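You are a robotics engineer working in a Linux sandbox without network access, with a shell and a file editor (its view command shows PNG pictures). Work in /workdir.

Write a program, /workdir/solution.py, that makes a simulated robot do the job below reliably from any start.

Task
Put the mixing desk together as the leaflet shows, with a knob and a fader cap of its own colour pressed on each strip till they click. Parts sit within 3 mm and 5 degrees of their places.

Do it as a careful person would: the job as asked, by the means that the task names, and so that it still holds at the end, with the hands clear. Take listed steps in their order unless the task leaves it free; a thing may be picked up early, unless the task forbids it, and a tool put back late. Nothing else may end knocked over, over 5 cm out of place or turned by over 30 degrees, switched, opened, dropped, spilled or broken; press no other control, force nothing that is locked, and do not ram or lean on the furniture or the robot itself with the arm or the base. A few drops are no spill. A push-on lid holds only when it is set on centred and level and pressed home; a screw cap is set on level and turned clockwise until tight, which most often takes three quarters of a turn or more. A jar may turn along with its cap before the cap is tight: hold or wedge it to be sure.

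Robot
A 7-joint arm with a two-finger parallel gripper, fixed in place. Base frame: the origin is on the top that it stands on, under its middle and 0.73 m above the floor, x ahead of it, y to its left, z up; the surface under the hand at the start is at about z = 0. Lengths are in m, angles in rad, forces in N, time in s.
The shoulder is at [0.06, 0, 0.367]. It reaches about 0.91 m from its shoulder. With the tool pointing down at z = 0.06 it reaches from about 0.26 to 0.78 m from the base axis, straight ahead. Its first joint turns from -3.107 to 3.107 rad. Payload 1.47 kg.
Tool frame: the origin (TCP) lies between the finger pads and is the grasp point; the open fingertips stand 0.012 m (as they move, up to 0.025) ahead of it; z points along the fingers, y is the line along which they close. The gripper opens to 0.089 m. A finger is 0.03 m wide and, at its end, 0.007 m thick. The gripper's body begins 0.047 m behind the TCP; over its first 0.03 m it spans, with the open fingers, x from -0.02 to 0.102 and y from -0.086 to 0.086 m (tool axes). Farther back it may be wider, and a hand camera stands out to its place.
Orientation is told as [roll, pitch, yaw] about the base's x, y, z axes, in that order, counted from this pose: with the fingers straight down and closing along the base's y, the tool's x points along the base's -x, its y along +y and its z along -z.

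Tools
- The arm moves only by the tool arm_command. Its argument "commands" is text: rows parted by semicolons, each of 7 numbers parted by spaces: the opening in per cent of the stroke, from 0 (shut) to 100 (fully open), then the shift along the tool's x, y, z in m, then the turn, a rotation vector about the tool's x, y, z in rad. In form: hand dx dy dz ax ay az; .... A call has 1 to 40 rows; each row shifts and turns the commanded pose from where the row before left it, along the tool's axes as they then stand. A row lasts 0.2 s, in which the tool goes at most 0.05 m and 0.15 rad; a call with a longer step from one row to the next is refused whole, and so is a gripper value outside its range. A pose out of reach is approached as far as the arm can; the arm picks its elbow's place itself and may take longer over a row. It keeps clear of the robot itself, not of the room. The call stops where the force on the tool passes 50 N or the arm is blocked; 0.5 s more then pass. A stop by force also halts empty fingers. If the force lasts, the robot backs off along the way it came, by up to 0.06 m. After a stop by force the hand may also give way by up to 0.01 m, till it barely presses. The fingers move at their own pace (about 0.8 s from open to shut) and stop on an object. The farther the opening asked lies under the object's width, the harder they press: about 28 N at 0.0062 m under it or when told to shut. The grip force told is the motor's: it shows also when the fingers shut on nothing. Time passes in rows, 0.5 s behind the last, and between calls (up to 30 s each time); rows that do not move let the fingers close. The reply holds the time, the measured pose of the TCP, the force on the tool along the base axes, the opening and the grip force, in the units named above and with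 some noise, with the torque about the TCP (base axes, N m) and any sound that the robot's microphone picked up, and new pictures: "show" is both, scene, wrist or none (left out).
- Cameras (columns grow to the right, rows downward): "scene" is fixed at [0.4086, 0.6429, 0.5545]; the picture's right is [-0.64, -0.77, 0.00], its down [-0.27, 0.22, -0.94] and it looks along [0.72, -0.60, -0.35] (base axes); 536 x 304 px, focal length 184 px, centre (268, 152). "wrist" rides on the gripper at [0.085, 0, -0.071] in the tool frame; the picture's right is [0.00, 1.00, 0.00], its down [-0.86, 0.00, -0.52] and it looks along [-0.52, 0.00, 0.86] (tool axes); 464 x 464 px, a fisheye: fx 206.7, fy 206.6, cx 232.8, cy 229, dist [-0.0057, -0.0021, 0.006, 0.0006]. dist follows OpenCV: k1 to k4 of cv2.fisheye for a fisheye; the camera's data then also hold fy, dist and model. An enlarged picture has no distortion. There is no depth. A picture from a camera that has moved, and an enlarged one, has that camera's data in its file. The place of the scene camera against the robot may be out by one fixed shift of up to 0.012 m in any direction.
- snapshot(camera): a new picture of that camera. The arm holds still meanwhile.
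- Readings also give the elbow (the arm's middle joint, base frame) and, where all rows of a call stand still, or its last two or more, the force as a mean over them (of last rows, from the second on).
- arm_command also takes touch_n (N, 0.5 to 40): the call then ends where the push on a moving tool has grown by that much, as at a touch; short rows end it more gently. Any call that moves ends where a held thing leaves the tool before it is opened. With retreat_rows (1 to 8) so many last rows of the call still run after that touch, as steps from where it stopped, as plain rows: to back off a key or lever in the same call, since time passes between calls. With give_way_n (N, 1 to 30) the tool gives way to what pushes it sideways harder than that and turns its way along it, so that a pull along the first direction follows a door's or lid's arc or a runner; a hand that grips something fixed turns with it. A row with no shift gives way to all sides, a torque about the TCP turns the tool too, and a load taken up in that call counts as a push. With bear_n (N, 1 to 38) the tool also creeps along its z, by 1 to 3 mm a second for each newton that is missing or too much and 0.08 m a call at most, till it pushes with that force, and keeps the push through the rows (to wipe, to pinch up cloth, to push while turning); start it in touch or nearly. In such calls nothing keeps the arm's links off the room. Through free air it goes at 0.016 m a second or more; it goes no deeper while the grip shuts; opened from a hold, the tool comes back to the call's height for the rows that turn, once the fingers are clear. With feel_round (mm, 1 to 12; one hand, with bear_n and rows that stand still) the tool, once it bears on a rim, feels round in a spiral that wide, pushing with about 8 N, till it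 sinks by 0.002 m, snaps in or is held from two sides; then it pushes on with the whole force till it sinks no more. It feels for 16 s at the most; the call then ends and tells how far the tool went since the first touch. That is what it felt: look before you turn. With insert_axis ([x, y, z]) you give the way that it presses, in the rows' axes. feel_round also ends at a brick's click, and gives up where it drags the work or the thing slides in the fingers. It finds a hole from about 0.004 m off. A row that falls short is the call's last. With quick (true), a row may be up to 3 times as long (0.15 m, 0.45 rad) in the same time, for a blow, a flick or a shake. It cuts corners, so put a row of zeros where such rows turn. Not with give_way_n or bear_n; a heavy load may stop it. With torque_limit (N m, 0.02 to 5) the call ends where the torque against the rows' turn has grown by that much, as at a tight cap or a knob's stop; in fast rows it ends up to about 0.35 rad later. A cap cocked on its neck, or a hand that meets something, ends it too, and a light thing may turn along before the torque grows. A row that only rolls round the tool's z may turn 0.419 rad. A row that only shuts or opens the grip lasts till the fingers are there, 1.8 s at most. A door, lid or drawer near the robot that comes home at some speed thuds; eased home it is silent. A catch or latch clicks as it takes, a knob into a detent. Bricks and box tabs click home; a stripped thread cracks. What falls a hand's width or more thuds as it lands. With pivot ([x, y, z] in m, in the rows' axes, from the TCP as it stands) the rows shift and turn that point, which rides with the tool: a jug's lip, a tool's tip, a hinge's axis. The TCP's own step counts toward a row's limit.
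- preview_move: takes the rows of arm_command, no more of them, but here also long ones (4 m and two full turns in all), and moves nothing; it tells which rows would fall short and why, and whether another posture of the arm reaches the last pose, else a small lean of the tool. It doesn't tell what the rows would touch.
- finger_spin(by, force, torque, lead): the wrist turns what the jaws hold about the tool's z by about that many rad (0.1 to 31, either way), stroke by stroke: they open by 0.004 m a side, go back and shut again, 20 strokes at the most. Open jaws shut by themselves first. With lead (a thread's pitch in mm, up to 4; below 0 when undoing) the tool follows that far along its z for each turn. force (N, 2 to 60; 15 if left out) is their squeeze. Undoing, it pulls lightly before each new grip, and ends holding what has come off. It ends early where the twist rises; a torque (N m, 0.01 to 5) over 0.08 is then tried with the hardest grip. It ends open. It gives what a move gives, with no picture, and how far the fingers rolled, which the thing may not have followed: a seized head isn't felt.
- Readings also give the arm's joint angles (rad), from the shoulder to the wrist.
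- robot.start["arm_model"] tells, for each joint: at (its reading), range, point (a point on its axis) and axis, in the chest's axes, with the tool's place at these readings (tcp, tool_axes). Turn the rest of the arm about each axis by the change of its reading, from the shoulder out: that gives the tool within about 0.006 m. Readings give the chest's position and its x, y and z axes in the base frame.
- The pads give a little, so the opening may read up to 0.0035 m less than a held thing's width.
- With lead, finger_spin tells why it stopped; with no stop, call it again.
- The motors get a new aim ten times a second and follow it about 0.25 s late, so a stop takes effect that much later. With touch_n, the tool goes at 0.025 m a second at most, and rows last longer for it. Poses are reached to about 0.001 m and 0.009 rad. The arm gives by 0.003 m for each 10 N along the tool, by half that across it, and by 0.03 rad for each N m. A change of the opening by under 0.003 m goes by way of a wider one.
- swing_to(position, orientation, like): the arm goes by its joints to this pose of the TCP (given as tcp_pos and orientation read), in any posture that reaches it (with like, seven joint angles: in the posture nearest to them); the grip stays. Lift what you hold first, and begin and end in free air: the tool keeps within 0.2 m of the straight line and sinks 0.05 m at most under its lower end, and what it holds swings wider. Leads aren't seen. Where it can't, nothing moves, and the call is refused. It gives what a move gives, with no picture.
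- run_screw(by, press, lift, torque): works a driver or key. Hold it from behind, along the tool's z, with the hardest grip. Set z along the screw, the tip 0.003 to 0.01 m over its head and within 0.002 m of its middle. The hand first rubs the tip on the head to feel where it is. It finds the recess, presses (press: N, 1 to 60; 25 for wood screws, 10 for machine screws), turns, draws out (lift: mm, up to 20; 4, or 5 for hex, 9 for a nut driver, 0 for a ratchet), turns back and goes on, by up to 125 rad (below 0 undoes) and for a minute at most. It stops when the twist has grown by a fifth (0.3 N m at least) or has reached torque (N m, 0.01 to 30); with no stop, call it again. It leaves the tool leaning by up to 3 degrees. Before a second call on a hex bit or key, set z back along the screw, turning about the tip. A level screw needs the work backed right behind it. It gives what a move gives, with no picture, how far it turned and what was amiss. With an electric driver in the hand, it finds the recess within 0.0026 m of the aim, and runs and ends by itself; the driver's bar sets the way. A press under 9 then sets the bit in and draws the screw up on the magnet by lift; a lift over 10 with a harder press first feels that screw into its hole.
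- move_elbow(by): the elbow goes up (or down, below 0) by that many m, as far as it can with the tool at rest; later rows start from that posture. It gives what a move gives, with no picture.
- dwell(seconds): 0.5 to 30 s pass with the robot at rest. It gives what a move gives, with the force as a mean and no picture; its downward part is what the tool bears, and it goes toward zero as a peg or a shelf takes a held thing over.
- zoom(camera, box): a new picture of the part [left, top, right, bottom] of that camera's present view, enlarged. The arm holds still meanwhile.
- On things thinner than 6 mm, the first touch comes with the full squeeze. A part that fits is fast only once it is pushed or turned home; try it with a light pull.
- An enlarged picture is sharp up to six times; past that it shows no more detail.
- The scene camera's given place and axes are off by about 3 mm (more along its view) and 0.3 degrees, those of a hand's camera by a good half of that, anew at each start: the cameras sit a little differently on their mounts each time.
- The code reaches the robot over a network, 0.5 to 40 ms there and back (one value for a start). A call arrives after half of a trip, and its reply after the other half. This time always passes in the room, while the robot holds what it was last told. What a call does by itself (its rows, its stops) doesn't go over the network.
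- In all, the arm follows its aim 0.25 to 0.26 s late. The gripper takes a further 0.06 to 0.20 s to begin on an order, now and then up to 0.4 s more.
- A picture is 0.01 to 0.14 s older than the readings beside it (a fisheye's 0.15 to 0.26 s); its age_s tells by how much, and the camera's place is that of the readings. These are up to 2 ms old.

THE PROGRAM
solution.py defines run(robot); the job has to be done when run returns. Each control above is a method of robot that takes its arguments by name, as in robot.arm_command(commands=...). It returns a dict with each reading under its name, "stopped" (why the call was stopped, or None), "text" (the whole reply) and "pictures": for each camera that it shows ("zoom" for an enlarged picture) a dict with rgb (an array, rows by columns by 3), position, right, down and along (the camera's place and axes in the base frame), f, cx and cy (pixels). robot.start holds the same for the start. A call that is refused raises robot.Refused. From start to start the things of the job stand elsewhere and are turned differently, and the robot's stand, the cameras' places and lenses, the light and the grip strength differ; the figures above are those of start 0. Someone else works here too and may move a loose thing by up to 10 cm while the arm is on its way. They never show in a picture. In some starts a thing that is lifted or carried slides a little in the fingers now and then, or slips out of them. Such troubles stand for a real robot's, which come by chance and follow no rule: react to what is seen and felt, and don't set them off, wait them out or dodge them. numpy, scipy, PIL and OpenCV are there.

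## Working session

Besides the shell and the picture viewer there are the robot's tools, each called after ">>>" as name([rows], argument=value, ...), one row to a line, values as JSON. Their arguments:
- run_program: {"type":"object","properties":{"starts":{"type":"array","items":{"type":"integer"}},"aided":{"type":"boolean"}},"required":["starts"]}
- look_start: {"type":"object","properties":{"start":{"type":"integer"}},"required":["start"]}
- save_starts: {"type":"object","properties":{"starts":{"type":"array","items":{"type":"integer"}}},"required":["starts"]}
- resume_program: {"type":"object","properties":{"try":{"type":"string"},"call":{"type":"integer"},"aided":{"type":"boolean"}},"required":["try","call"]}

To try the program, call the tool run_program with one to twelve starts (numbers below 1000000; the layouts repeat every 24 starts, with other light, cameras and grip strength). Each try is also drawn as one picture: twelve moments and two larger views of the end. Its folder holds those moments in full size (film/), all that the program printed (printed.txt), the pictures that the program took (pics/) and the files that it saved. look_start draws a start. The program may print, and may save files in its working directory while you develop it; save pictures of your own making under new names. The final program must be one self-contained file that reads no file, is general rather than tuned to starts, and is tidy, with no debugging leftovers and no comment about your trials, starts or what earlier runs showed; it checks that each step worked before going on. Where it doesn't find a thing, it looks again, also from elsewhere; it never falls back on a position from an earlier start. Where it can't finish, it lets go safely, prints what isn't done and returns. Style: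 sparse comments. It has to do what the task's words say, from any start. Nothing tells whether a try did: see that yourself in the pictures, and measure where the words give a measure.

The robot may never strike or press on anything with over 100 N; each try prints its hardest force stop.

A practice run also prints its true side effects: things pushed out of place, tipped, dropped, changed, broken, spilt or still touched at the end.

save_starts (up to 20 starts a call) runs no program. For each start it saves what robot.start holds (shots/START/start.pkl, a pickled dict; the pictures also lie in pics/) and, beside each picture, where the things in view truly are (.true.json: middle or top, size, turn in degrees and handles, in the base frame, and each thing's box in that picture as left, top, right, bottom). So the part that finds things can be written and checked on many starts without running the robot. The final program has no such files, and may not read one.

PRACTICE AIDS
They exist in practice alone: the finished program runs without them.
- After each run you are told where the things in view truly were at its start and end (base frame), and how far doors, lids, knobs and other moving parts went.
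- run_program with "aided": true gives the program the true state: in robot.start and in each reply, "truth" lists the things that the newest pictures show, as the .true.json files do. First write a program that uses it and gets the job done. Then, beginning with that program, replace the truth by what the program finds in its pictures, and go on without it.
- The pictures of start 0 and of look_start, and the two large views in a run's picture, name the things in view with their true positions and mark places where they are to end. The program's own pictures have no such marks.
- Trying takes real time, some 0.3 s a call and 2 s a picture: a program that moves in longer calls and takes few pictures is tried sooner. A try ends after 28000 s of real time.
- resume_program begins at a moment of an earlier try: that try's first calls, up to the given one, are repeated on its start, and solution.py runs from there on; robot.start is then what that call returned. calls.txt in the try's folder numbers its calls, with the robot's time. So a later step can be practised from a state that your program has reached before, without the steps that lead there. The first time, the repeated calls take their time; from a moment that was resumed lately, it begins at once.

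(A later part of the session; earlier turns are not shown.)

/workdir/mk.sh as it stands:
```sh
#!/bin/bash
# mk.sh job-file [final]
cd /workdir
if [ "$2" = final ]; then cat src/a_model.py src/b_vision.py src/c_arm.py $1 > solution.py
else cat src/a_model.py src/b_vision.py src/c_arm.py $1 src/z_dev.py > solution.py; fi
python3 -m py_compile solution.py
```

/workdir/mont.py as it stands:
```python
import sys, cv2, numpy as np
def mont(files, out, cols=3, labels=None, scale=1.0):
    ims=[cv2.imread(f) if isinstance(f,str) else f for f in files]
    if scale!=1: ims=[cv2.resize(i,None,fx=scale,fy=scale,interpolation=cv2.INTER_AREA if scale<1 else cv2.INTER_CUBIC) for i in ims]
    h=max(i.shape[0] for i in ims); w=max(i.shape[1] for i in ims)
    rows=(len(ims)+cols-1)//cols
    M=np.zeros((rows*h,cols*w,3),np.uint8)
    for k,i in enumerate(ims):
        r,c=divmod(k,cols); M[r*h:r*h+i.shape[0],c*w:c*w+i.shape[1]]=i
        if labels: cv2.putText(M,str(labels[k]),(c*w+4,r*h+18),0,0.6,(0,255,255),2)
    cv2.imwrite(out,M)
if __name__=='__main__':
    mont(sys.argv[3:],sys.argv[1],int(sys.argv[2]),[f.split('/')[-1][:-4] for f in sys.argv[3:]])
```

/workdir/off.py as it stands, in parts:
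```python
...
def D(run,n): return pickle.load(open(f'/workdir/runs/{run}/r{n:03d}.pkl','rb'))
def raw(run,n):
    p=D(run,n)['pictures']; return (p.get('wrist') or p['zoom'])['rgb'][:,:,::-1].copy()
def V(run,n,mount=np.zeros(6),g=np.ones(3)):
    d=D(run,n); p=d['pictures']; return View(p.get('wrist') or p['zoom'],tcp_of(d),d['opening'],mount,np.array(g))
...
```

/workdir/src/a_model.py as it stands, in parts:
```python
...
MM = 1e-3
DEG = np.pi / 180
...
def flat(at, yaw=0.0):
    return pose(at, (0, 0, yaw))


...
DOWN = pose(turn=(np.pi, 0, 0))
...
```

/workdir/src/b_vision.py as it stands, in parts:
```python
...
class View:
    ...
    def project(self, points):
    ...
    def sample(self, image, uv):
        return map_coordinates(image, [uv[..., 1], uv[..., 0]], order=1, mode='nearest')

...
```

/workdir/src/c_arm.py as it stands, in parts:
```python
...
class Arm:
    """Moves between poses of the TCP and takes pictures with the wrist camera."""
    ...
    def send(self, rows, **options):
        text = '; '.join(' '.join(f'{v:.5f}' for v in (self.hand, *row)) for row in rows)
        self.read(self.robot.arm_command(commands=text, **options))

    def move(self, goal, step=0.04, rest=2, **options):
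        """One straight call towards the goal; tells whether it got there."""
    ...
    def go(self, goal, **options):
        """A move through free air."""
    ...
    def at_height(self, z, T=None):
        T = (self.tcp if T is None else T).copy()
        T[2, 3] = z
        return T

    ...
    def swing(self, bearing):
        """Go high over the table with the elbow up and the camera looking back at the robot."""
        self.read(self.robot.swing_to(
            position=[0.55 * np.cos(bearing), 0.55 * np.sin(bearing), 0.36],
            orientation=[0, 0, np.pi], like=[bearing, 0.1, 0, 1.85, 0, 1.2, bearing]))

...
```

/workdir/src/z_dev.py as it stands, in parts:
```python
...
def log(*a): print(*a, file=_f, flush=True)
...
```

>>> run_program(starts=[2,3,4,5,6,9], aided=true)

```text
start 2: the program crashed; ended at 134 s after 170 calls; force stops 0; side effects: mix knob yellow is still touched; picture: runs/013_start2/film.png
truly, at the start (base frame, m): blue channel strip middle [0.505, -0.46, 0.032], turned 90.0 degrees; green channel strip middle [0.505, -0.375, 0.032], turned 90.0 degrees; yellow channel strip middle [0.505, 0.045, 0.032], turned 90.0 degrees; red channel strip middle [0.505, 0.13, 0.032], turned 90.0 degrees; yellow gain knob middle [0.662, -0.375, 0.02], turned 90.0 degrees; red gain knob middle [0.662, -0.435, 0.02], turned 90.0 degrees; blue gain knob middle [0.662, -0.255, 0.02], turned 90.0 degrees; green gain knob middle [0.662, -0.315, 0.02], turned 90.0 degrees; yellow fader cap middle [0.662, 0.105, 0.02], turned 90.0 degrees; red fader cap middle [0.662, 0.045, 0.02], turned 90.0 degrees; blue fader cap middle [0.662, -0.015, 0.02], turned 90.0 degrees; green fader cap middle [0.662, -0.075, 0.02], turned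 90.0 degrees; mixing desk leaflet middle [0.325, -0.118, 0.14], turned 88.0 degrees; small mixing desk frame middle [0.53, -0.165, 0.028], turned 90.0 degrees; mixer kit board middle [0.55, -0.165, 0.006], turned 90.0 degrees
truly, at the end (base frame, m): blue channel strip middle [0.505, -0.46, 0.032], turned 90.0 degrees; green channel strip middle [0.505, -0.375, 0.032], turned 90.0 degrees; yellow channel strip middle [0.572, 0.067, 0.032], turned 87.0 degrees; red channel strip middle [0.505, 0.13, 0.032], turned 90.0 degrees; yellow gain knob middle [0.662, -0.374, 0.02], turned 90.0 degrees; red gain knob middle [0.662, -0.435, 0.02], turned 90.0 degrees; blue gain knob middle [0.662, -0.255, 0.02], turned 90.0 degrees; green gain knob middle [0.662, -0.315, 0.02], turned 90.0 degrees; red fader cap middle [0.662, 0.045, 0.02], turned 90.0 degrees; blue fader cap middle [0.662, -0.015, 0.02], turned 90.0 degrees; green fader cap middle [0.662, -0.075, 0.02], turned 90.0 degrees; mixer kit board middle [0.55, -0.165, 0.006], turned 90.0 degrees; small mixing desk frame middle [0.53, -0.165, 0.028], turned 90.0 degrees; mixing desk leaflet middle [0.325, -0.118, 0.14], turned 88.0 degrees
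truly, parts that move: cable reeler crank turns from 0 (shut) to 360 (open) degrees: 0 at the start, 0 to 0 on the way, 0 at the end
the yellow strip has been moved
the yellow strip has been moved
the yellow strip has been moved
the red strip has been moved
the red strip has been moved
the red strip has been moved
the blue strip has been moved
the blue strip has been moved
the blue strip has been moved
the green strip has been moved
the green strip has been moved
the green strip has been moved
Traceback (most recent call last):
  File "solution.py", line 707, in run
    _run(REC)
    ~~~~^^^^^
  File "solution.py", line 671, in run
    Job(robot).run()
    ~~~~~~~~~~~~~~^^
  File "solution.py", line 656, in run
    self.put(part, colour, self.pick(part, colour))
    ~~~~~~~~^^^^^^^^^^^^^^^^^^^^^^^^^^^^^^^^^^^^^^^
  File "solution.py", line 630, in put
    place, depth = self.placed['strip', colour] @ shift(POSTS[part.name], 0, part.height), POST_HEIGHT
                   ~~~~~~~~~~~^^^^^^^^^^^^^^^^^
KeyError: ('strip', 'yellow')

start 3: the program ran to its end; ended at 171 s after 174 calls; force stops 0; side effects: mix knob blue is still touched; picture: runs/013_start3/film.png
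truly, at the start (base frame, m): blue channel strip middle [0.555, -0.51, 0.032], turned 90.0 degrees; green channel strip middle [0.555, -0.425, 0.032], turned 90.0 degrees; yellow channel strip middle [0.555, -0.005, 0.032], turned 90.0 degrees; red channel strip middle [0.555, 0.08, 0.032], turned 90.0 degrees; yellow gain knob middle [0.712, -0.425, 0.02], turned 90.0 degrees; red gain knob middle [0.712, -0.485, 0.02], turned 90.0 degrees; blue gain knob middle [0.712, -0.305, 0.02], turned 90.0 degrees; green gain knob middle [0.712, -0.365, 0.02], turned 90.0 degrees; yellow fader cap middle [0.712, 0.055, 0.02], turned 90.0 degrees; blue fader cap middle [0.712, -0.065, 0.02], turned 90.0 degrees; green fader cap middle [0.712, -0.125, 0.02], turned 90.0 degrees; small mixing desk frame middle [0.58, -0.215, 0.028], turned 90.0 degrees; mixer kit board middle [0.6, -0.215, 0.006], turned 90.0 degrees; mixing desk leaflet middle [0.272, -0.286, 0.133], turned 99.0 degrees
truly, at the end (base frame, m): blue channel strip middle [0.58, -0.181, 0.051], turned 90.0 degrees; green channel strip middle [0.58, -0.116, 0.044], turned 90.0 degrees; yellow channel strip middle [0.579, -0.315, 0.044], turned 90.0 degrees; red channel strip middle [0.58, -0.248, 0.044], turned 90.0 degrees; yellow gain knob middle [0.712, -0.425, 0.02], turned 90.0 degrees; red gain knob middle [0.712, -0.485, 0.02], turned 90.0 degrees; blue gain knob middle [0.541, -0.178, 0.084], turned 90.0 degrees; green gain knob middle [0.712, -0.365, 0.02], turned 90.0 degrees; red fader cap middle [0.712, -0.005, 0.02], turned 90.0 degrees; blue fader cap middle [0.712, -0.065, 0.02], turned 90.0 degrees; green fader cap middle [0.712, -0.125, 0.02], turned 90.0 degrees; small mixing desk frame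 middle [0.58, -0.215, 0.028], turned 90.0 degrees; mixer kit board middle [0.6, -0.215, 0.006], turned 90.0 degrees; mixing desk leaflet middle [0.272, -0.286, 0.133], turned 99.0 degrees
truly, parts that move: cable reeler crank turns from 0 (shut) to 360 (open) degrees: 0 at the start, 0 to 0 on the way, 0 at the end
a move was stopped: out of reach
a move was stopped: out of reach
a move was stopped: out of reach
a move was stopped: out of reach
a move was stopped: out of reach
a move was stopped: out of reach
the blue knob or its place is not where it was

start 4: the program ran to its end; ended at 323 s after 311 calls; force stops 0; side effects: none; picture: runs/013_start4/film.png
truly, at the start (base frame, m): blue channel strip middle [0.555, -0.51, 0.032], turned 90.0 degrees; green channel strip middle [0.555, -0.425, 0.032], turned 90.0 degrees; yellow channel strip middle [0.555, -0.005, 0.032], turned 90.0 degrees; red channel strip middle [0.555, 0.08, 0.032], turned 90.0 degrees; yellow gain knob middle [0.712, -0.425, 0.02], turned 90.0 degrees; red gain knob middle [0.712, -0.485, 0.02], turned 90.0 degrees; blue gain knob middle [0.712, -0.305, 0.02], turned 90.0 degrees; green gain knob middle [0.712, -0.365, 0.02], turned 90.0 degrees; yellow fader cap middle [0.712, 0.055, 0.02], turned 90.0 degrees; blue fader cap middle [0.712, -0.065, 0.02], turned 90.0 degrees; green fader cap middle [0.712, -0.125, 0.02], turned 90.0 degrees; mixing desk leaflet middle [0.285, -0.273, 0.133], turned 98.0 degrees; small mixing desk frame middle [0.58, -0.215, 0.028], turned 90.0 degrees; mixer kit board middle [0.6, -0.215, 0.006], turned 90.0 degrees
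truly, at the end (base frame, m): blue channel strip middle [0.581, -0.183, 0.044], turned 90.0 degrees; green channel strip middle [0.581, -0.116, 0.044], turned 90.0 degrees; yellow channel strip middle [0.581, -0.314, 0.044], turned 90.0 degrees; red channel strip middle [0.581, -0.248, 0.044], turned 90.0 degrees; yellow gain knob middle [0.712, -0.425, 0.02], turned 90.0 degrees; red gain knob middle [0.712, -0.485, 0.02], turned 90.0 degrees; blue gain knob middle [0.543, -0.183, 0.065], turned 90.0 degrees; green gain knob middle [0.712, -0.365, 0.02], turned 90.0 degrees; yellow fader cap middle [0.615, -0.314, 0.066], turned 90.0 degrees; red fader cap middle [0.615, -0.248, 0.065], turned 90.0 degrees; blue fader cap middle [0.615, -0.183, 0.066], turned 90.0 degrees; green fader cap middle [0.615, -0.116, 0.066], turned 90.0 degrees; small mixing desk frame middle [0.58, -0.215, 0.028], turned 90.0 degrees; mixer kit board middle [0.6, -0.215, 0.006], turned 90.0 degrees; mixing desk leaflet middle [0.285, -0.273, 0.133], turned 98.0 degrees
a move was stopped: out of reach
a move was stopped: out of reach
a move was stopped: out of reach
a move was stopped: out of reach
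a move was stopped: out of reach
a move was stopped: out of reach
a move was stopped: out of reach
a move was stopped: out of reach
a move was stopped: out of reach
the grip missed the blue fader cap

start 5: the program ran to its end; ended at 333 s after 313 calls; force stops 0; side effects: none; picture: runs/013_start5/film.png
truly, at the start (base frame, m): blue channel strip middle [0.505, -0.46, 0.032], turned 90.0 degrees; green channel strip middle [0.505, -0.375, 0.032], turned 90.0 degrees; yellow channel strip middle [0.505, 0.045, 0.032], turned 90.0 degrees; red channel strip middle [0.505, 0.13, 0.032], turned 90.0 degrees; yellow gain knob middle [0.662, -0.375, 0.02], turned 90.0 degrees; red gain knob middle [0.662, -0.435, 0.02], turned 90.0 degrees; blue gain knob middle [0.662, -0.255, 0.02], turned 90.0 degrees; green gain knob middle [0.662, -0.315, 0.02], turned 90.0 degrees; yellow fader cap middle [0.662, 0.105, 0.02], turned 90.0 degrees; red fader cap middle [0.662, 0.045, 0.02], turned 90.0 degrees; blue fader cap middle [0.662, -0.015, 0.02], turned 90.0 degrees; green fader cap middle [0.662, -0.075, 0.02], turned 90.0 degrees; small mixing desk frame middle [0.53, -0.165, 0.028], turned 90.0 degrees; mixing desk leaflet middle [0.243, -0.252, 0.133], turned 91.0 degrees; mixer kit board middle [0.55, -0.165, 0.006], turned 90.0 degrees
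truly, at the end (base frame, m): blue channel strip middle [0.53, -0.132, 0.044], turned 90.0 degrees; green channel strip middle [0.529, -0.066, 0.044], turned 90.0 degrees; yellow channel strip middle [0.53, -0.264, 0.044], turned 90.0 degrees; red channel strip middle [0.531, -0.198, 0.044], turned 90.0 degrees; yellow gain knob middle [0.492, -0.264, 0.065], turned 90.0 degrees; red gain knob middle [0.662, -0.435, 0.02], turned 90.0 degrees; blue gain knob middle [0.492, -0.132, 0.065], turned 90.0 degrees; green gain knob middle [0.491, -0.066, 0.065], turned 90.0 degrees; yellow fader cap middle [0.564, -0.264, 0.065], turned 89.0 degrees; red fader cap middle [0.583, -0.193, 0.064], turned 116.0 degrees; blue fader cap middle [0.564, -0.132, 0.065], turned 90.0 degrees; green fader cap middle [0.563, -0.066, 0.065], turned 90.0 degrees; small mixing desk frame middle [0.53, -0.165, 0.028], turned 90.0 degrees; mixer kit board middle [0.55, -0.165, 0.006], turned 90.0 degrees; mixing desk leaflet middle [0.243, -0.252, 0.133], turned 91.0 degrees
truly, parts that move: cable reeler crank turns from 0 (shut) to 360 (open) degrees: 0 at the start, 0 to 0 on the way, 0 at the end; cable reeler supply drum turns from 0 (shut) to 360 (open) degrees: 0 at the start, 0 to 0 on the way, 0 at the end
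a move was stopped: out of reach
a move was stopped: out of reach
a move was stopped: out of reach

start 6: the program crashed; ended at 221 s after 218 calls; force stops 2, the hardest at 50 N; side effects: mix knob blue is still touched; picture: runs/013_start6/film.png
truly, at the start (base frame, m): blue channel strip middle [0.455, -0.01, 0.032], turned 90.0 degrees; green channel strip middle [0.455, 0.075, 0.032], turned 90.0 degrees; yellow channel strip middle [0.455, 0.495, 0.032], turned 90.0 degrees; red channel strip middle [0.455, 0.58, 0.032], turned 90.0 degrees; yellow gain knob middle [0.612, 0.075, 0.02], turned 90.0 degrees; red gain knob middle [0.612, 0.015, 0.02], turned 90.0 degrees; blue gain knob middle [0.612, 0.195, 0.02], turned 90.0 degrees; green gain knob middle [0.612, 0.135, 0.02], turned 90.0 degrees; yellow fader cap middle [0.612, 0.555, 0.02], turned 90.0 degrees; red fader cap middle [0.612, 0.495, 0.02], turned 90.0 degrees; blue fader cap middle [0.612, 0.435, 0.02], turned 90.0 degrees; green fader cap middle [0.612, 0.375, 0.02], turned 90.0 degrees; mixing desk leaflet middle [0.19, 0.383, 0.133], turned 97.0 degrees; small mixing desk frame middle [0.48, 0.285, 0.028], turned 90.0 degrees
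truly, at the end (base frame, m): blue channel strip middle [0.5, -0.042, 0.032], turned 89.0 degrees; green channel strip middle [0.481, 0.383, 0.044], turned 90.0 degrees; yellow channel strip middle [0.481, 0.186, 0.044], turned 90.0 degrees; red channel strip middle [0.481, 0.252, 0.044], turned 90.0 degrees; yellow gain knob middle [0.443, 0.186, 0.065], turned 90.0 degrees; red gain knob middle [0.443, 0.253, 0.066], turned 92.0 degrees; blue gain knob middle [0.612, 0.195, 0.02], turned 90.0 degrees; green gain knob middle [0.612, 0.135, 0.02], turned 90.0 degrees; yellow fader cap middle [0.612, 0.555, 0.02], turned 90.0 degrees; red fader cap middle [0.612, 0.495, 0.02], turned 90.0 degrees; blue fader cap middle [0.612, 0.435, 0.02], turned 90.0 degrees; green fader cap middle [0.612, 0.375, 0.02], turned 90.0 degrees; mixer kit board middle [0.5, 0.285, 0.006], turned 90.0 degrees; small mixing desk frame middle [0.48, 0.285, 0.028], turned 90.0 degrees
truly, parts that move: cable reeler crank turns from 0 (shut) to 360 (open) degrees: 0 at the start, 0 to 0 on the way, 0 at the end; cable reeler supply drum turns from 0 (shut) to 360 (open) degrees: 0 at the start, 0 to 0 on the way, 0 at the end
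the red strip has been moved
the blue strip has been moved
a move was stopped: stopped in row 2: the force on the tool passed its limit at 50 N (the readings are from after the stop); the commanded pose is now the measured one
a move was stopped: stopped in row 3: the force on the tool passed its limit at 50 N (the readings are from after the stop); the commanded pose is now the measured one
Traceback (most recent call last):
  File "solution.py", line 707, in run
    _run(REC)
    ~~~~^^^^^
  File "solution.py", line 671, in run
    Job(robot).run()
    ~~~~~~~~~~~~~~^^
  File "solution.py", line 656, in run
    self.put(part, colour, self.pick(part, colour))
    ~~~~~~~~^^^^^^^^^^^^^^^^^^^^^^^^^^^^^^^^^^^^^^^
  File "solution.py", line 630, in put
    place, depth = self.placed['strip', colour] @ shift(POSTS[part.name], 0, part.height), POST_HEIGHT
                   ~~~~~~~~~~~^^^^^^^^^^^^^^^^^
KeyError: ('strip', 'blue')

start 9: the program ran to its end; ended at 367 s after 345 calls; force stops 0; side effects: none; picture: runs/013_start9/film.png
truly, at the start (base frame, m): blue channel strip middle [0.505, -0.46, 0.032], turned 90.0 degrees; green channel strip middle [0.505, -0.375, 0.032], turned 90.0 degrees; yellow channel strip middle [0.505, 0.045, 0.032], turned 90.0 degrees; red channel strip middle [0.505, 0.13, 0.032], turned 90.0 degrees; yellow gain knob middle [0.662, -0.375, 0.02], turned 90.0 degrees; red gain knob middle [0.662, -0.435, 0.02], turned 90.0 degrees; blue gain knob middle [0.662, -0.255, 0.02], turned 90.0 degrees; green gain knob middle [0.662, -0.315, 0.02], turned 90.0 degrees; yellow fader cap middle [0.662, 0.105, 0.02], turned 90.0 degrees; red fader cap middle [0.662, 0.045, 0.02], turned 90.0 degrees; blue fader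 cap middle [0.662, -0.015, 0.02], turned 90.0 degrees; green fader cap middle [0.662, -0.075, 0.02], turned 90.0 degrees; mixing desk leaflet middle [0.281, -0.105, 0.133], turned 92.0 degrees; small mixing desk frame middle [0.53, -0.165, 0.028], turned 90.0 degrees
truly, at the end (base frame, m): blue channel strip middle [0.531, -0.131, 0.044], turned 90.0 degrees; green channel strip middle [0.531, -0.066, 0.044], turned 90.0 degrees; yellow channel strip middle [0.531, -0.264, 0.044], turned 90.0 degrees; red channel strip middle [0.531, -0.199, 0.044], turned 90.0 degrees; yellow gain knob middle [0.493, -0.264, 0.065], turned 90.0 degrees; red gain knob middle [0.662, -0.435, 0.02], turned 90.0 degrees; blue gain knob middle [0.493, -0.131, 0.065], turned 90.0 degrees; green gain knob middle [0.493, -0.066, 0.065], turned 90.0 degrees; yellow fader cap middle [0.565, -0.265, 0.066], turned 90.0 degrees; red fader cap middle [0.565, -0.199, 0.066], turned 90.0 degrees; blue fader cap middle [0.565, -0.131, 0.065], turned 89.0 degrees; green fader cap middle [0.581, -0.067, 0.064], turned 110.0 degrees; small mixing desk frame middle [0.53, -0.165, 0.028], turned 90.0 degrees; mixer kit board middle [0.55, -0.165, 0.006], turned 90.0 degrees; mixing desk leaflet middle [0.281, -0.105, 0.133], turned 92.0 degrees
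truly, parts that move: cable reeler crank turns from 0 (shut) to 360 (open) degrees: 0 at the start, 0 to 0 on the way, 0 at the end
a move was stopped: stopped in row 3: the held thing left the tool; the commanded pose is now the measured one
a move was stopped: out of reach
a move was stopped: out of reach
a move was stopped: out of reach
```

```bash
cd /workdir; sed -i 's/ T \[[^]]*\]//' runs/013_start*/log.txt; echo S2; grep -v '^   #' runs/013_start2/log.txt | cut -c1-150 | sed -n '1p;3,8p;22,34p'; echo S5;  grep -m1 -B7 'out of reach' runs/013_start5/log.txt | cut -c1-170; echo S3; grep -m1 -B7 'out of reach' runs/013_start3/log.txt | cut -c1-170;  awk '/===== blue strip/,/===== green strip/' runs/013_start3/log.txt | cut -c1-230 | tail -22
```

```text
S2
frame [ 528.38 -164.33   41.77    0.     -0.08    0.23] 0.8478260869565217
cand strip [504.22  46.11] [503.42  44.12  43.93  -0.    -0.03  -0.04] 0.65
cand knob [ 658.51 -365.22] [ 659.51 -372.02   29.59   -0.02    0.      2.89] 0.73
cand knob [659.39 103.73] [658.03 103.72  29.6    0.    -0.    13.86] 0.23
cand fader cap [659.39 103.73] [659.15 103.61  29.61   0.     0.01   0.25] 0.97
cand strip [503.97 129.26] [503.41 128.36  43.96  -0.    -0.02  -0.08] 0.65
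cand knob [659.6   44.83] [659.22  44.14  29.6    0.     0.    -5.83] 0.22
cand knob [ 658.51 -364.6 ] [ 659.1  -366.78   29.6    -0.      0.     -3.32] 0.25
cand fader cap [ 658.51 -364.6 ] [ 657.36 -368.48   29.6     0.      0.     62.91] 0.23
cand knob [659.4  102.87] [658.08 103.71  29.6   -0.    -0.    15.23] 0.24
cand fader cap [659.4  102.87] [659.19 103.55  29.61   0.     0.     0.16] 0.94
close [571.66  67.37  43.68  -0.    -0.08  -2.93] 0.5119047619047619 ([0.572, 0.067, 0.032], 87.0, 0)
TROUBLE the yellow strip has been moved
cand strip [570.36  68.28] [570.73  65.72  43.95  -0.    -0.01  -3.01] 0.62
cand knob [ 659.95 -365.42] [ 659.67 -372.     29.59   -0.02    0.      5.07] 0.76
cand knob [659.57 103.43] [661.38 103.91  29.6   -0.    -0.    16.6 ] 0.26
cand fader cap [659.57 103.43] [659.22 103.64  29.61   0.     0.01   0.13] 0.97
close [571.41  67.35  43.64  -0.    -0.08  -2.88] 0.5178571428571429 ([0.572, 0.067, 0.032], 87.0, 0)
TROUBLE the yellow strip has been moved
===== red strip
S5
   #141 zoom {'camera': 'wrist', 'box': [195, 191, 272, 269]}
placed [ 490.46 -265.5    73.77    0.02   -0.12    0.12] 1.0 [-0.51  0.49 -0.   -0.    0.    0.15]   snap   ([0.491, -0.264, 0.065], 90.0, 0)
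===== red knob
   #142 arm_command [ 490.7 -265.4  139.7] [ -0.4    0.   179.79] F [-0.1, 0.0, 0.0] op 0.0421   
   #143 arm_command [ 648.6 -424.2  138. ] [  0.29   0.11 179.79] F [-0.3, -0.5, 0.0] op 0.0421   
   #144 arm_command [ 648.7 -424.2  138.9] [  0.29   0.11 179.79] F [-0.4, 0.1, 0.3] op 0.0421   
   #145 arm_command [ 648.7 -424.2  138.9] [  0.29   0.11 179.79] F [-0.8, -0.5, 0.4] op 0.0421   
TROUBLE a move was stopped: out of reach
S3
   #126 zoom {'camera': 'wrist', 'box': [135, 123, 320, 307]}
placed [ 580.85 -114.8    55.49   -0.03   -0.04   -0.05] 0.8214285714285714 [ 1.15 -0.5  -0.36 -0.   -0.06  0.13]      ([0.58, -0.116, 0.044], 90.0, 0)
===== yellow knob
   #127 arm_command [ 579.6 -115.9  140.5] [ -0.29   0.11 179.51] F [-1.0, -0.3, 0.3] op 0.0415   
   #128 arm_command [ 685.5 -366.3  140.2] [ -0.17   0.17 179.91] F [-0.2, 0.2, 0.3] op 0.0415   
   #129 arm_command [ 685.6 -366.2  140.4] [ -0.17   0.17 179.91] F [-0.1, -0.1, -0.7] op 0.0415   
   #130 arm_command [ 685.1 -366.9  140.5] [ -0.17   0.17 179.91] F [-0.3, 0.3, 0.2] op 0.0415   
TROUBLE a move was stopped: out of reach
   #90 arm_command [ 555.9 -508.1   55.5] [  0.17  -0.11 179.68] F [0.1, 0.4, 0.2] op 0.0638   
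   #91 arm_command [ 556.2 -508.1   54.9] [  0.     0.11 179.68] F [-0.8, 0.9, 0.5] op 0.0439   
held [ -0.68   0.06 -11.34   0.     0.11   0.2 ]
   #92 arm_command [ 556.3 -509.1  130.2] [ -0.06   0.   179.68] F [0.2, -0.1, -1.3] op 0.0439   
   #93 arm_command [ 579.7 -181.3  131.8] [ -0.06   0.   179.68] F [-0.3, 0.0, -1.4] op 0.0439   
   #94 arm_command [ 579.5 -181.2   97.2] [ -0.06   0.11 179.68] F [-0.3, 0.0, -1.6] op 0.0439   
   #95 zoom {'camera': 'wrist', 'box': [112, 107, 347, 341]}
aim [ -0.18   1.6  -12.73  -0.2    0.63  -0.23] 0.92 [ 579.78 -214.51   41.86   -0.04    0.02   -0.17] 0.72 ([0.579, -0.181, 0.074], 90.0, 0) inhand [ -0.5   0.2 -23.2]
   #96 arm_command [ 580.2 -183.3   90.9] [  -0.23    0.8  -179.79] F [-0.2, -0.8, -1.5] op 0.0439   
   #97 zoom {'camera': 'wrist', 'box': [112, 109, 344, 340]}
aim [ -0.47   1.82 -12.69  -0.31   0.74  -0.27] 0.89 [ 579.69 -216.42   41.87   -0.03    0.02   -0.18] 0.7 ([0.58, -0.183, 0.068], 90.0, 1) inhand [ -0.2   0.3 -22.9]
   #98 arm_command [ 580.4 -184.6   90. ] [  -0.23    0.8  -179.79] F [-0.4, 0.0, -1.1] op 0.0439   
   #99 arm_command [ 579.7 -185.4   90.6] [  -0.23    0.8  -179.79] F [-0.7, -0.7, -0.9] op 0.0439   
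   #100 arm_command [ 580.1 -185.4   90.6] [ -0.4    0.52 179.91] F [-0.8, 0.4, -2.0] op 0.0439   
   #101 arm_command [ 581.9 -186.6   84.8] [ -0.23   0.23 179.79] F [-1.7, 0.8, 2.9] op 0.0439 {'touch_n': 4} stopped in row 4: the force on the tool changed by as much as was asked; the commanded pose now lies on the row's line, 
   #102 arm_command [ 581.2 -186.1   84.8] [  0.     0.63 179.79] F [0.6, 0.3, -1.5] op 0.0439 {'touch_n': 6} stopped in row 3: the force on the tool changed by as much as was asked; the commanded pose now lies on the row's line, 
pressed [  1.29   0.73 -16.25]   
   #103 arm_command [ 580.7 -185.6   84.7] [  0.     0.69 179.79] F [-0.5, -0.4, -0.5] op 0.0545   
   #104 arm_command [ 579.6 -185.9  113. ] [  -0.4     1.03 -179.68] F [0.5, -0.4, -0.3] op 0.0545   
   #105 zoom {'camera': 'wrist', 'box': [136, 124, 322, 309]}
placed [ 579.93 -178.16   55.86   -0.03    0.03   -0.33] 0.19047619047619047 [ 0.11  5.25  0.01 -0.    0.   -0.15]      ([0.58, -0.181, 0.051], 90.0, 29)
===== green strip
```

```bash
cd /workdir && sed -i 's/; the commanded pose.*//; s/the force on the tool changed by as much as was asked/TOUCH/' runs/013_start*/log.txt; echo S5; awk '/===== red fader/,/===== blue fader/' runs/013_start5/log.txt | cut -c1-210 | grep -v zoom | tail -18;  echo S9; awk '/===== green fader/,0' runs/013_start9/log.txt | cut -c1-210 | grep -v zoom | tail -18; grep -B6 -A12 'left the tool' runs/013_start9/log.txt | cut -c1-150 | head -26
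```

```text
S5
held [ -0.07  -0.36 -12.08  -0.11   0.     0.  ]
   #247 arm_command [659.5  44.5 115.2] [ -0.11  -0.11 179.91] F [-0.3, -0.4, -0.4] op 0.0217   
   #248 arm_command [ 567.2 -199.9  116.1] [ -0.11   0.   179.91] F [0.2, 0.6, 0.3] op 0.0217   
   #249 arm_command [ 563.3 -199.4  104.7] [  0.17   0.29 179.62] F [0.0, -0.7, -0.1] op 0.0217   
aim [ -0.65  -1.64 -12.08  -0.12  -0.     0.  ] 1.0 [ 529.56 -199.88   55.14   -0.02   -0.13   -0.26] 0.92 ([0.565, -0.199, 0.085], 90.0, 1) inhand [  1.7   0.4 -19.7]
   #251 arm_command [ 564.4 -197.8   98.2] [ -0.11  -0.11 179.51] F [0.0, 0.8, 0.0] op 0.0217   
   #252 arm_command [ 563.8 -198.6   97. ] [  -0.52    0.23 -179.97] F [0.3, 0.6, 0.7] op 0.0217   
   #253 arm_command [ 564.  -198.4   98.7] [  0.23   0.29 179.51] F [0.0, -0.2, 0.2] op 0.0217   
   #254 arm_command [ 564.6 -198.3   97.6] [  -0.11   -0.11 -179.97] F [-0.3, 0.0, 0.3] op 0.0217   
aim [ -0.71  -1.35 -12.08  -0.12  -0.    -0.  ] 1.0 [ 529.9  -199.33   55.24   -0.02   -0.11   -0.24] 1.0 ([0.566, -0.198, 0.078], 90.0, 1) inhand [  1.4   0.3 -19.6]
   #256 arm_command [ 564.6 -198.2   97.6] [  0.17   0.29 179.56] F [-0.1, -1.0, -0.5] op 0.0217   
   #257 arm_command [ 565.4 -199.2   93.4] [ -0.23   0.57 179.51] F [-0.5, 0.1, 1.2] op 0.0217 {'touch_n': 4} stopped in row 4: TOUCH
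   #258 arm_command [ 565.4 -198.8   93.4] [ -0.52   0.17 179.97] F [0.2, -0.3, 1.3] op 0.0217 {'touch_n': 10} stopped in row 5: TOUCH
pressed [ 0.56  0.64 -7.51]   
   #259 arm_command [ 564.9 -198.7   92.8] [ -0.11  -0.11 180.02] F [-0.3, 0.5, 0.8] op 0.0398   
   #260 arm_command [ 564.1 -198.   129.2] [ -0.29   0.4  179.51] F [0.0, 0.3, 0.4] op 0.0398   
placed [ 564.68 -198.9    73.79   -0.02   -0.12   -0.48] 0.6470588235294118 [ 0.51  0.57 -0.02 -0.   -0.01 -0.24]      ([0.583, -0.193, 0.064], 116.0, 90)
===== blue fader cap
S9
aim [ -1.39   1.46 -12.24  -0.     0.11   0.14] 1.0 [532.16 -64.23  56.54   0.01   0.06   0.03] 0.96 ([0.565, -0.064, 0.085], 89.0, 1) inhand [ -1.8   0.1 -20.9]
   #330 arm_command [568.8 -66.2  99.5] [   0.      0.11 -179.79] F [0.2, 1.2, 0.1] op 0.022   
   #331 arm_command [567.6 -65.5  98.3] [  0.     0.11 179.56] F [0.1, -0.9, 0.0] op 0.022   
aim [ -1.35   1.67 -12.24  -0.     0.11   0.14] 1.0 [532.29 -64.15  56.71   0.01   0.13   0.05] 1.0 ([0.566, -0.065, 0.077], 89.0, 1) inhand [ -1.6   0.5 -21.3]
   #333 arm_command [567.5 -65.5  99.9] [   0.11   -0.4  -179.91] F [0.9, -0.5, -0.4] op 0.022   
   #334 arm_command [567.4 -65.6  99.8] [   0.      0.11 -179.91] F [0.5, -0.5, 0.0] op 0.022   
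   #335 arm_command [568.6 -66.2  99.3] [ -0.29   0.11 179.79] F [-0.4, -0.6, -0.2] op 0.022   
   #336 arm_command [567.4 -65.1  99.3] [ -0.29   0.11 179.79] F [-0.3, -0.1, 0.1] op 0.022   
   #337 arm_command [568.  -66.4  99.3] [  0.29  -0.29 179.79] F [-0.3, 0.3, 0.1] op 0.022   
   #338 arm_command [569.  -65.7  95.3] [  0.17   0.06 179.79] F [-0.4, 0.7, 1.8] op 0.022 {'touch_n': 4} stopped in row 4: TOUCH
   #339 arm_command [569.6 -65.6  95.3] [  0.17   0.06 179.79] F [-0.3, 0.2, 2.0] op 0.022 {'touch_n': 10} stopped in row 4: TOUCH
pressed [ 1.62 -0.2  -7.93]   
   #340 arm_command [569.4 -65.6  95. ] [  0.17   0.06 179.79] F [-0.1, 0.4, -0.1] op 0.0399   
   #341 arm_command [567.4 -68.1 132.2] [  -0.34    0.   -179.68] F [-1.0, -0.2, -0.6] op 0.0399   
placed [567.36 -66.88  75.11   0.     0.13  -0.71] 0.6470588235294118 [ 0.73 -2.76 -0.02 -0.   -0.01 -0.76]      ([0.581, -0.067, 0.064], 110.0, 90)
   #343 arm_command [567.3 -66.1 301.4] [  -0.34    0.11 -179.68] F [-0.3, 1.0, -0.3] op 0.0399   
   #344 arm_command [ 553.  -163.   299.6] [  0.34  -0.4  179.91] F [-0.1, -1.0, -0.9] op 0.0399   
   #345 snapshot {'camera': 'wrist'}
   #31 arm_command [506.2  46.2  74.8] [  0.11  -0.11 179.79] F [0.2, 0.8, 0.1] op 0.064   
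   #32 arm_command [507.5  46.4  57.4] [  0.11   0.   179.79] F [0.4, 0.4, 0.2] op 0.064 {'touch_n': 5}  
   #33 arm_command [506.4  47.1  56.1] [  -0.4    -0.11 -179.68] F [-0.5, 0.6, -0.1] op 0.064   
   #34 arm_command [506.4  46.   56.3] [  0.11   0.   179.79] F [-0.2, -0.3, -0.2] op 0.064   
   #35 arm_command [506.4  46.5  56.5] [  0.23   0.   179.79] F [-1.4, 1.0, 0.2] op 0.044   
held [  0.17   0.12 -12.2    0.23  -0.     0.24]
   #36 arm_command [505.6  45.8 130.5] [  0.17   0.29 179.79] F [-0.2, -0.4, -0.5] op 0.0002  stopped in row 3: the held thing left the tool
TROUBLE a move was stopped: stopped in row 3: the held thing left the tool
   #37 snapshot {'camera': 'wrist'}
   #38 arm_command [505.6  45.9 130.4] [  0.17   0.29 179.79] F [0.2, 0.5, 0.3] op 0.064   
   #39 snapshot {'camera': 'wrist'}
   #40 arm_command [505.2  45.9 300.5] [  0.23   0.4  179.79] F [0.2, 0.1, 0.3] op 0.064   
   #41 arm_command [ 551.6 -223.3  298.6] [  0.11   0.23 179.91] F [0.0, -0.5, 0.8] op 0.064   
   #42 snapshot {'camera': 'wrist'}
   #43 arm_command [ 553.2 -104.3  301.9] [   0.11   -0.4  -179.91] F [-0.4, -0.4, -0.1] op 0.064   
   #44 snapshot {'camera': 'wrist'}
   #45 zoom {'camera': 'wrist', 'box': [103, 145, 194, 236]}
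cand strip [508.24  48.13] [508.33  45.88  44.    -0.     0.    -0.1 ] 0.86
   #46 zoom {'camera': 'wrist', 'box': [333, 81, 410, 158]}
cand knob [ 663.71 -368.08] [ 663.48 -370.01   29.6    -0.      0.     -4.24] 0.26
```

```bash
cd /workdir && echo S6; awk '/===== blue strip/,/===== green strip/' runs/013_start6/log.txt | cut -c1-150 | grep -v 'zoom\|cand' | head -30; for s in 3 4 5 6 9; do echo S$s; grep 'inhand\|=====' runs/013_start$s/log.txt | sed 's/\] [01]\.[0-9]* \[.*inhand/] true/' | awk '/=====/{printf "\n%s %s:", $2,$3; next} {sub(/.*true/,""); printf "%s", $0}' | tr -s ' '; done
```

```text
S6
===== blue strip
   #94 arm_command [480.9 252.7 141.2] [   0.23    0.11 -179.51] F [-0.4, 0.0, 0.1] op 0.0636   
   #95 arm_command [453.6 -12.4 138.5] [  0.     0.11 179.79] F [0.5, 0.3, -0.3] op 0.0636   
   #96 arm_command [456.6 -11.3 101.5] [  0.06   0.11 179.79] F [0.5, -0.7, -0.5] op 0.0636   
close [457.27  -8.12  44.08  -0.     0.    -0.23] 0.25595238095238093 ([0.5, -0.042, 0.032], 89.0, 0)
TROUBLE the blue strip has been moved
   #98 snapshot {'camera': 'wrist'}
   #99 arm_command [456.5 -11.3 101.5] [  0.06   0.11 179.79] F [0.3, -0.5, 0.0] op 0.0636   
   #100 snapshot {'camera': 'wrist'}
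   #101 arm_command [457.5 -10.8 301.5] [ -0.11  -0.11 179.79] F [0.5, 0.4, -0.3] op 0.0636   
   #102 arm_command [501.7 225.  297. ] [   0.11   -0.29 -179.79] F [0.4, 0.2, -1.1] op 0.0636   
   #103 snapshot {'camera': 'wrist'}
   #104 arm_command [502.1 346.1 301.8] [  -0.17    0.17 -179.79] F [0.3, 0.6, 0.1] op 0.0636   
   #105 snapshot {'camera': 'wrist'}
   #109 arm_command [497.  -44.9 139.9] [  0.06   0.23 178.99] F [1.4, -0.2, 1.2] op 0.0636   
   #110 arm_command [501.9 -43.4 100.4] [  0.    -0.29 178.99] F [-0.3, -1.0, -0.6] op 0.0636   
close [500.65 -41.53  44.45   0.     0.12  -0.99] 0.6190476190476191 ([0.5, -0.042, 0.032], 89.0, 0)
   #112 arm_command [505.3 -41.5  97.2] [  0.29   0.11 178.99] F [-1.2, 0.5, 0.3] op 0.0636  stopped in row 2: the force on the tool passed its limit 
TROUBLE a move was stopped: stopped in row 2: the force on the tool passed its limit at 50 N (the readings are from after the stop)
   #113 snapshot {'camera': 'wrist'}
   #114 arm_command [505.2 -41.4  97.4] [  0.11   0.   178.99] F [-0.4, 1.4, 0.7] op 0.0636   
   #115 snapshot {'camera': 'wrist'}
   #116 arm_command [502.5 -42.1 299.6] [  0.     0.11 179.11] F [-0.3, -0.3, -0.8] op 0.0636   
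   #117 arm_command [501.4 224.2 300. ] [   0.11    0.   -179.91] F [0.3, -0.8, -0.2] op 0.0636   
   #118 snapshot {'camera': 'wrist'}
   #119 arm_command [502.  347.6 299.4] [   0.11    0.   -179.91] F [-0.5, 0.0, 0.1] op 0.0636   
   #120 snapshot {'camera': 'wrist'}
   #124 arm_command [500.9 -45.8 139.4] [ -0.29   0.   179.11] F [-0.1, -0.2, 0.4] op 0.0636   
   #125 arm_command [501.1 -43.1 102.1] [  0.23   0.   178.59] F [-0.1, -0.7, -0.7] op 0.0636   
close [500.81 -41.16  44.46   0.     0.12  -1.  ] 0.6904761904761905 ([0.5, -0.042, 0.032], 89.0, 0)
S3

yellow strip: [ -0.8 -0.3 -23. ] [ -1.1 -0.5 -23.1]
red strip: [ -0.8 -0.1 -23.3] [ -0.7 -0.1 -23.2]
blue strip: [ -0.5 0.2 -23.2] [ -0.2 0.3 -22.9]
green strip: [ 0.2 -0.3 -23. ] [ 0.6 -0.2 -23. ]
yellow knob:
red knob:
blue knob: [ -0.6 0.5 -22.1]S4

yellow strip: [ 1.1 -0.4 -23.9] [ 1.1 0. -24.2]
red strip: [ 0.2 -0.3 -23.6] [ 0.4 0. -23.2]
blue strip: [ 0.4 0. -23.7] [ 1.1 0. -23.4]
green strip: [ 0. -0.3 -24. ] [ 0. 0.3 -24.7]
yellow knob:
red knob:
blue knob: [ 0.9 0.5 -21.1] [ 0.6 0.4 -21.5]
green knob:
yellow fader: [ -0.1 -0.1 -20.9] [ 0.9 0. -20.5]
red fader: [ 0.7 -0.1 -22.5] [ 0.3 0. -22.5]
blue fader: [ 1.1 -0.4 -21.2] [ 1.2 0.2 -21.8]
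green fader: [ 0.4 0.4 -20.4] [ 0.5 0. -20.5]S5

yellow strip: [ 1.3 -0.2 -24. ] [ 1.4 -0.5 -23.7]
red strip: [ 1.5 0.2 -24.8] [ 1.4 0.4 -25.3]
blue strip: [ 0.4 0.5 -23.4] [ 0.6 -0.8 -23.4]
green strip: [ 1.4 -0.4 -23.3] [ 0.8 -0.1 -22.5]
yellow knob: [ 0.3 0.4 -20.8] [ 0.5 -0.4 -21.1]
red knob:
blue knob: [ 0.1 0.4 -20.5] [ -0.3 -0.3 -20.6]
green knob: [ 0.4 -0.5 -21.1] [ 0.8 -0.3 -21.3]
yellow fader: [ 1.5 -0.2 -19.6] [ 1.4 -0.1 -19.7]
red fader: [ 1.7 0.4 -19.7] [ 1.4 0.3 -19.6]
blue fader: [ 0.1 -0.1 -21.4] [ 0.6 -0.3 -20.7]
green fader: [ 0.3 -0.2 -19.6] [ 0.1 0.2 -19.3]S6

yellow strip: [ 0.1 -0.3 -23.6] [ -0.1 -0.3 -23.2]
red strip: [ -1.3 -0.2 -24.9] [ -1.2 -0.2 -24.9]
blue strip:
green strip: [ -0.5 0.3 -25. ] [ -1. -0.2 -24.4]
yellow knob: [ -0.4 -0.2 -21.6] [ 0. 0.6 -21.7]
red knob: [ 0.5 0. -21.4] [ 1. 0. -21.8]
blue knob:S9

yellow strip: [ -1.2 0.2 -24.4] [ -0.8 0.5 -23.7]
red strip: [ -2. 0.2 -23.7] [ -2.5 0.2 -24.6]
blue strip: [ -2. 0.4 -25.3] [ -1.9 -0.3 -25.6]
green strip: [ -0.3 -0.2 -28.2] [ 0.2 -0.1 -28.3]
yellow knob: [ -1.1 0.5 -21.8] [ -1. 0.5 -22. ]
red knob:
blue knob: [ -1.1 -0.1 -20.8] [ -1.5 0.1 -20.6]
green knob: [ -1.6 0.2 -21. ] [ -0.5 0.3 -20.6]
yellow fader: [ -0.7 -0.5 -21.5] [ -1.1 0.4 -21.4]
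red fader: [ -1.1 -0.1 -20.1] [ -1.6 0.5 -19.7]
blue fader: [ -2. -0.4 -21. ] [ -2. 0.2 -20.6]
green fader: [ -1.8 0.1 -20.9] [ -1.6 0.5 -21.3]
```

```bash
cd /workdir && ls runs/013_start6/film | head -20; sed -n 108,116p runs/013_start6/calls.txt | cut -c1-250; python3 - <<'EOF'
import sys,re; sys.path.insert(0,'/workdir')
from off import *
mont([raw('013_start6',n) for n in (98,113,118)],'/workdir/v/a.png',3)
print(D('013_start6',113)['text'][:300])
EOF
```

```text
00_0s.png
01_18s.png
02_36s.png
03_49s.png
04_67s.png
05_85s.png
06_103s.png
07_122s.png
08_145s.png
09_163s.png
10_191s.png
11_221s.png
108 103.7 s zoom
109 106.6 s arm_command
110 107.7 s arm_command
111 107.8 s zoom
112 108.9 s arm_command
113 108.9 s snapshot
114 109.7 s arm_command
115 109.7 s snapshot
116 111.5 s arm_command
taken
```

View /workdir/v/a.png

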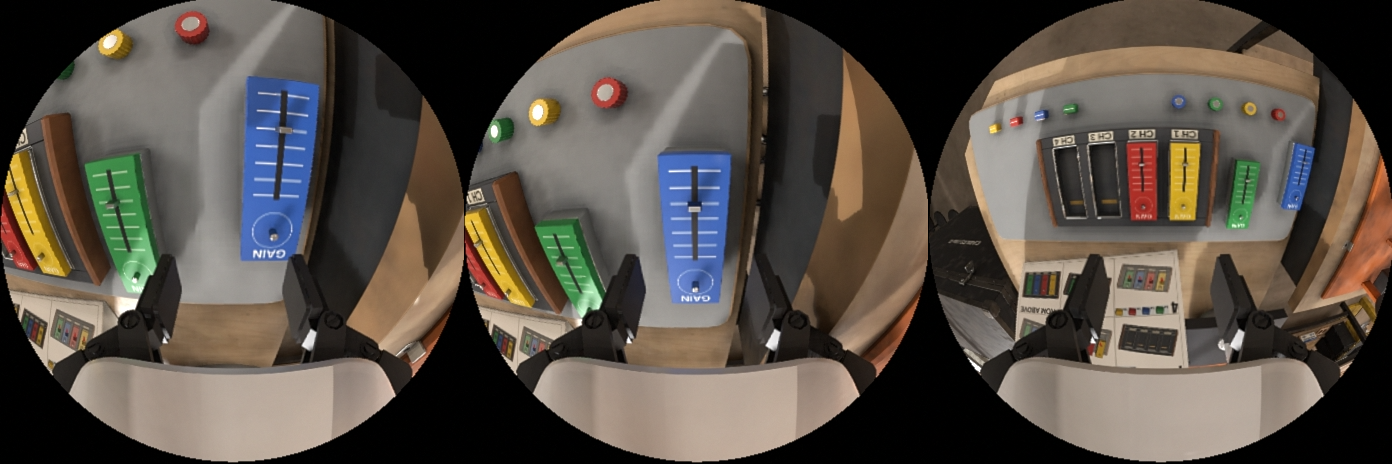

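View /workdir/runs/013_start6/film.png

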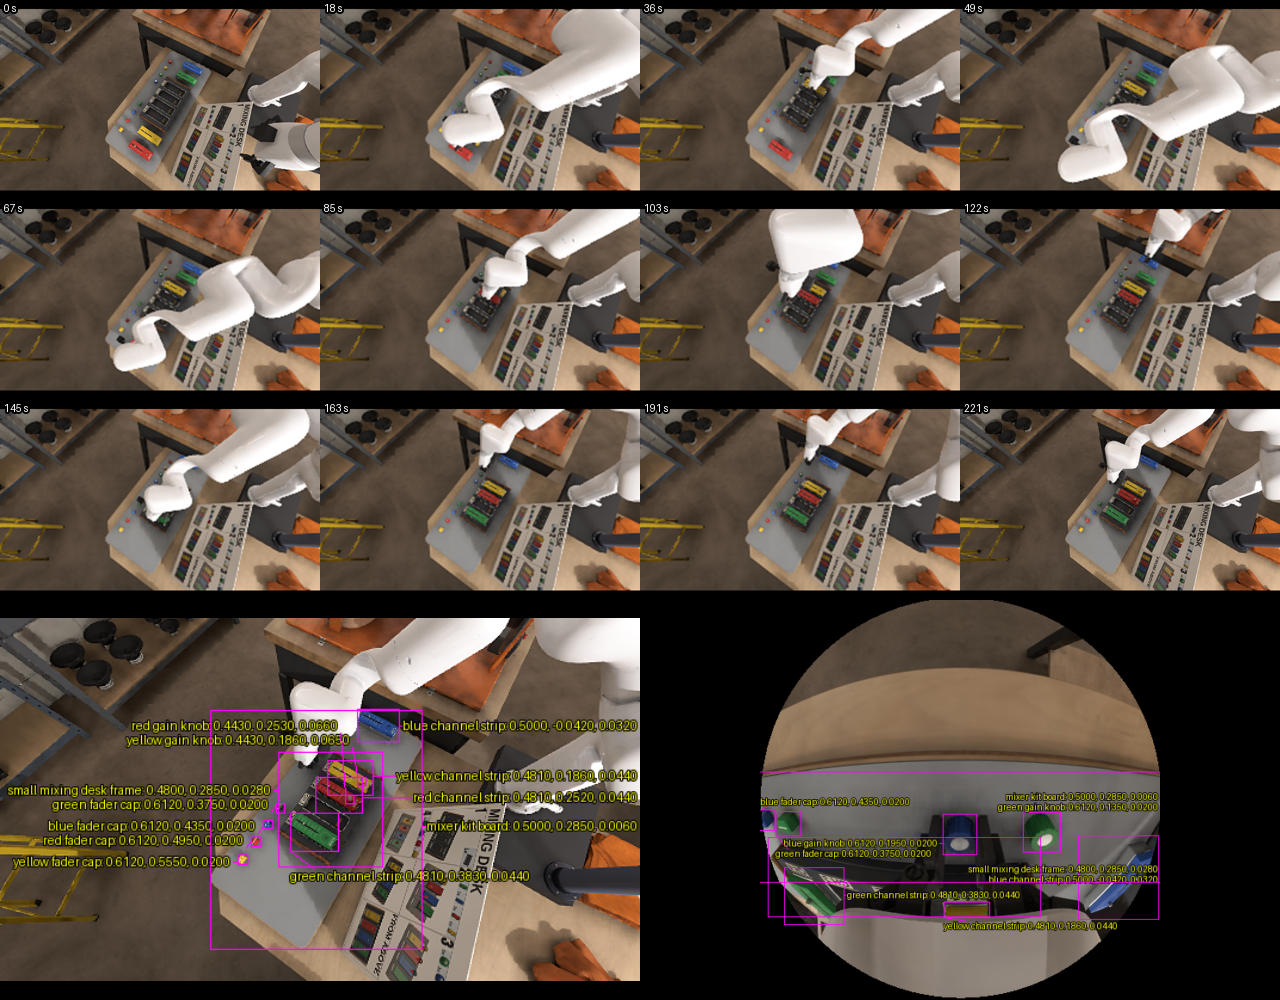

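```bash
cd /workdir && python3 - <<'EOF'
import sys,re; sys.path.insert(0,'/workdir')
from off import *
for n in (98,113,118,120):
    v=V('013_start6',n); e=v.eye[:3,3]
    ang=np.arange(20,75,0.25); P=e+np.c_[np.zeros_like(ang)-0.35*np.cos(ang*DEG),-np.sin(ang*DEG),-np.cos(ang*DEG)]*.2
    g=np.log(v.sample(v.light,v.project(P))+5); d=g[4:]-g[:-4]
    pk=[i for i in range(1,len(d)-1) if abs(d[i])>=abs(d[i-1]) and abs(d[i])>abs(d[i+1]) and abs(d[i])>.12]
    print(n,e*1e3,[(ang[i+2],round(float(d[i]),2)) for i in pk])
EOF
```

```text
98 [541.8 -12.  172.8] [(np.float64(22.0), -1.2), (np.float64(24.25), -0.26), (np.float64(25.25), 0.19), (np.float64(26.5), -1.21), (np.float64(29.5), 0.53), (np.float64(49.0), 1.04), (np.float64(50.25), -0.45)]
113 [590.5 -43.3 168.4] [(np.float64(22.25), 0.49), (np.float64(36.25), -0.35), (np.float64(38.0), 1.04), (np.float64(39.25), 0.35), (np.float64(47.5), -0.49), (np.float64(57.75), 0.44)]
118 [586.7 223.9 371.1] [(np.float64(21.25), 0.83), (np.float64(24.0), -0.5), (np.float64(25.0), 0.48), (np.float64(27.5), -0.38), (np.float64(29.75), 0.18), (np.float64(33.75), -0.2), (np.float64(35.25), 0.36), (np.float64(36.5), 0.24), (np.float64(41.5), -1.24), (np.float64(49.5), 0.97), (np.float64(57.5), -0.39), (np.float64(58.75), 0.55), (np.float64(60.0), -0.18)]
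120 [587.1 347.2 370.3] [(np.float64(20.75), -1.39), (np.float64(22.25), 0.55), (np.float64(23.75), 1.03), (np.float64(26.75), -0.66), (np.float64(27.75), 0.66), (np.float64(30.5), -1.12), (np.float64(32.25), 0.5), (np.float64(33.75), -0.83), (np.float64(35.75), 0.21), (np.float64(37.5), 0.8), (np.float64(39.5), -0.39), (np.float64(40.5), 0.41), (np.float64(45.25), -0.2), (np.float64(46.75), 0.29), (np.float64(47.5), 0.24), (np.float64(48.0), 0.23), (np.float64(51.75), -1.07), (np.float64(58.5), 1.01), (np.float64(64.5), -0.34)]
```

```bash
cd /workdir && cat > e8.py <<'EOF'

def run(robot):
    a = Arm(robot)
    a.go(a.at_height(0.36)); a.swing(-0.2)
    rng = np.random.default_rng(0)
    for P in ((0.565,-0.2,0.16),(0.50,-0.07,0.16)):
        G = flat(P)@DOWN
        a.go(G); a.move(G)
        cmd = np.zeros(3); p0 = a.tcp[:3,3].copy()
        def step(d, n=1, rest=1, **kw):
            nonlocal cmd
            d = np.array(d, float); cmd = cmd + d
            a.send([(*(d*(1,-1,-1)*MM/n),0,0,0)]*n + [(0,)*6]*rest, **kw)
            return (a.tcp[:3,3]-p0)*1e3 - cmd
        for rep in range(2):
            log('down 1.5', ' '.join('%.1f/%.1f/%.1f' % tuple(step((0,0,-1.5))) for i in range(12)))
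            log('up', step((0,0,18),2))
        for rep in range(2):
            log('down 6', ' '.join('%.1f/%.1f/%.1f' % tuple(step((0,0,-6),3,touch_n=5)) for i in range(4)), 'up', step((0,0,24),2))
        log('x .3', ' '.join('%.1f/%.1f/%.1f' % tuple(step((0.3,0,0))) for i in range(10)))
        log('x -.3', ' '.join('%.1f/%.1f/%.1f' % tuple(step((-0.3,0,0))) for i in range(10)))
        log('y .3', ' '.join('%.1f/%.1f/%.1f' % tuple(step((0,0.3,0))) for i in range(10)))
        log('y -.3', ' '.join('%.1f/%.1f/%.1f' % tuple(step((0,-0.3,0))) for i in range(10)))
        log('still', ' '.join('%.1f/%.1f/%.1f' % tuple(step((0,0,0))) for i in range(6)))
EOF
./mk.sh e8.py
```

```text
(no output)
```

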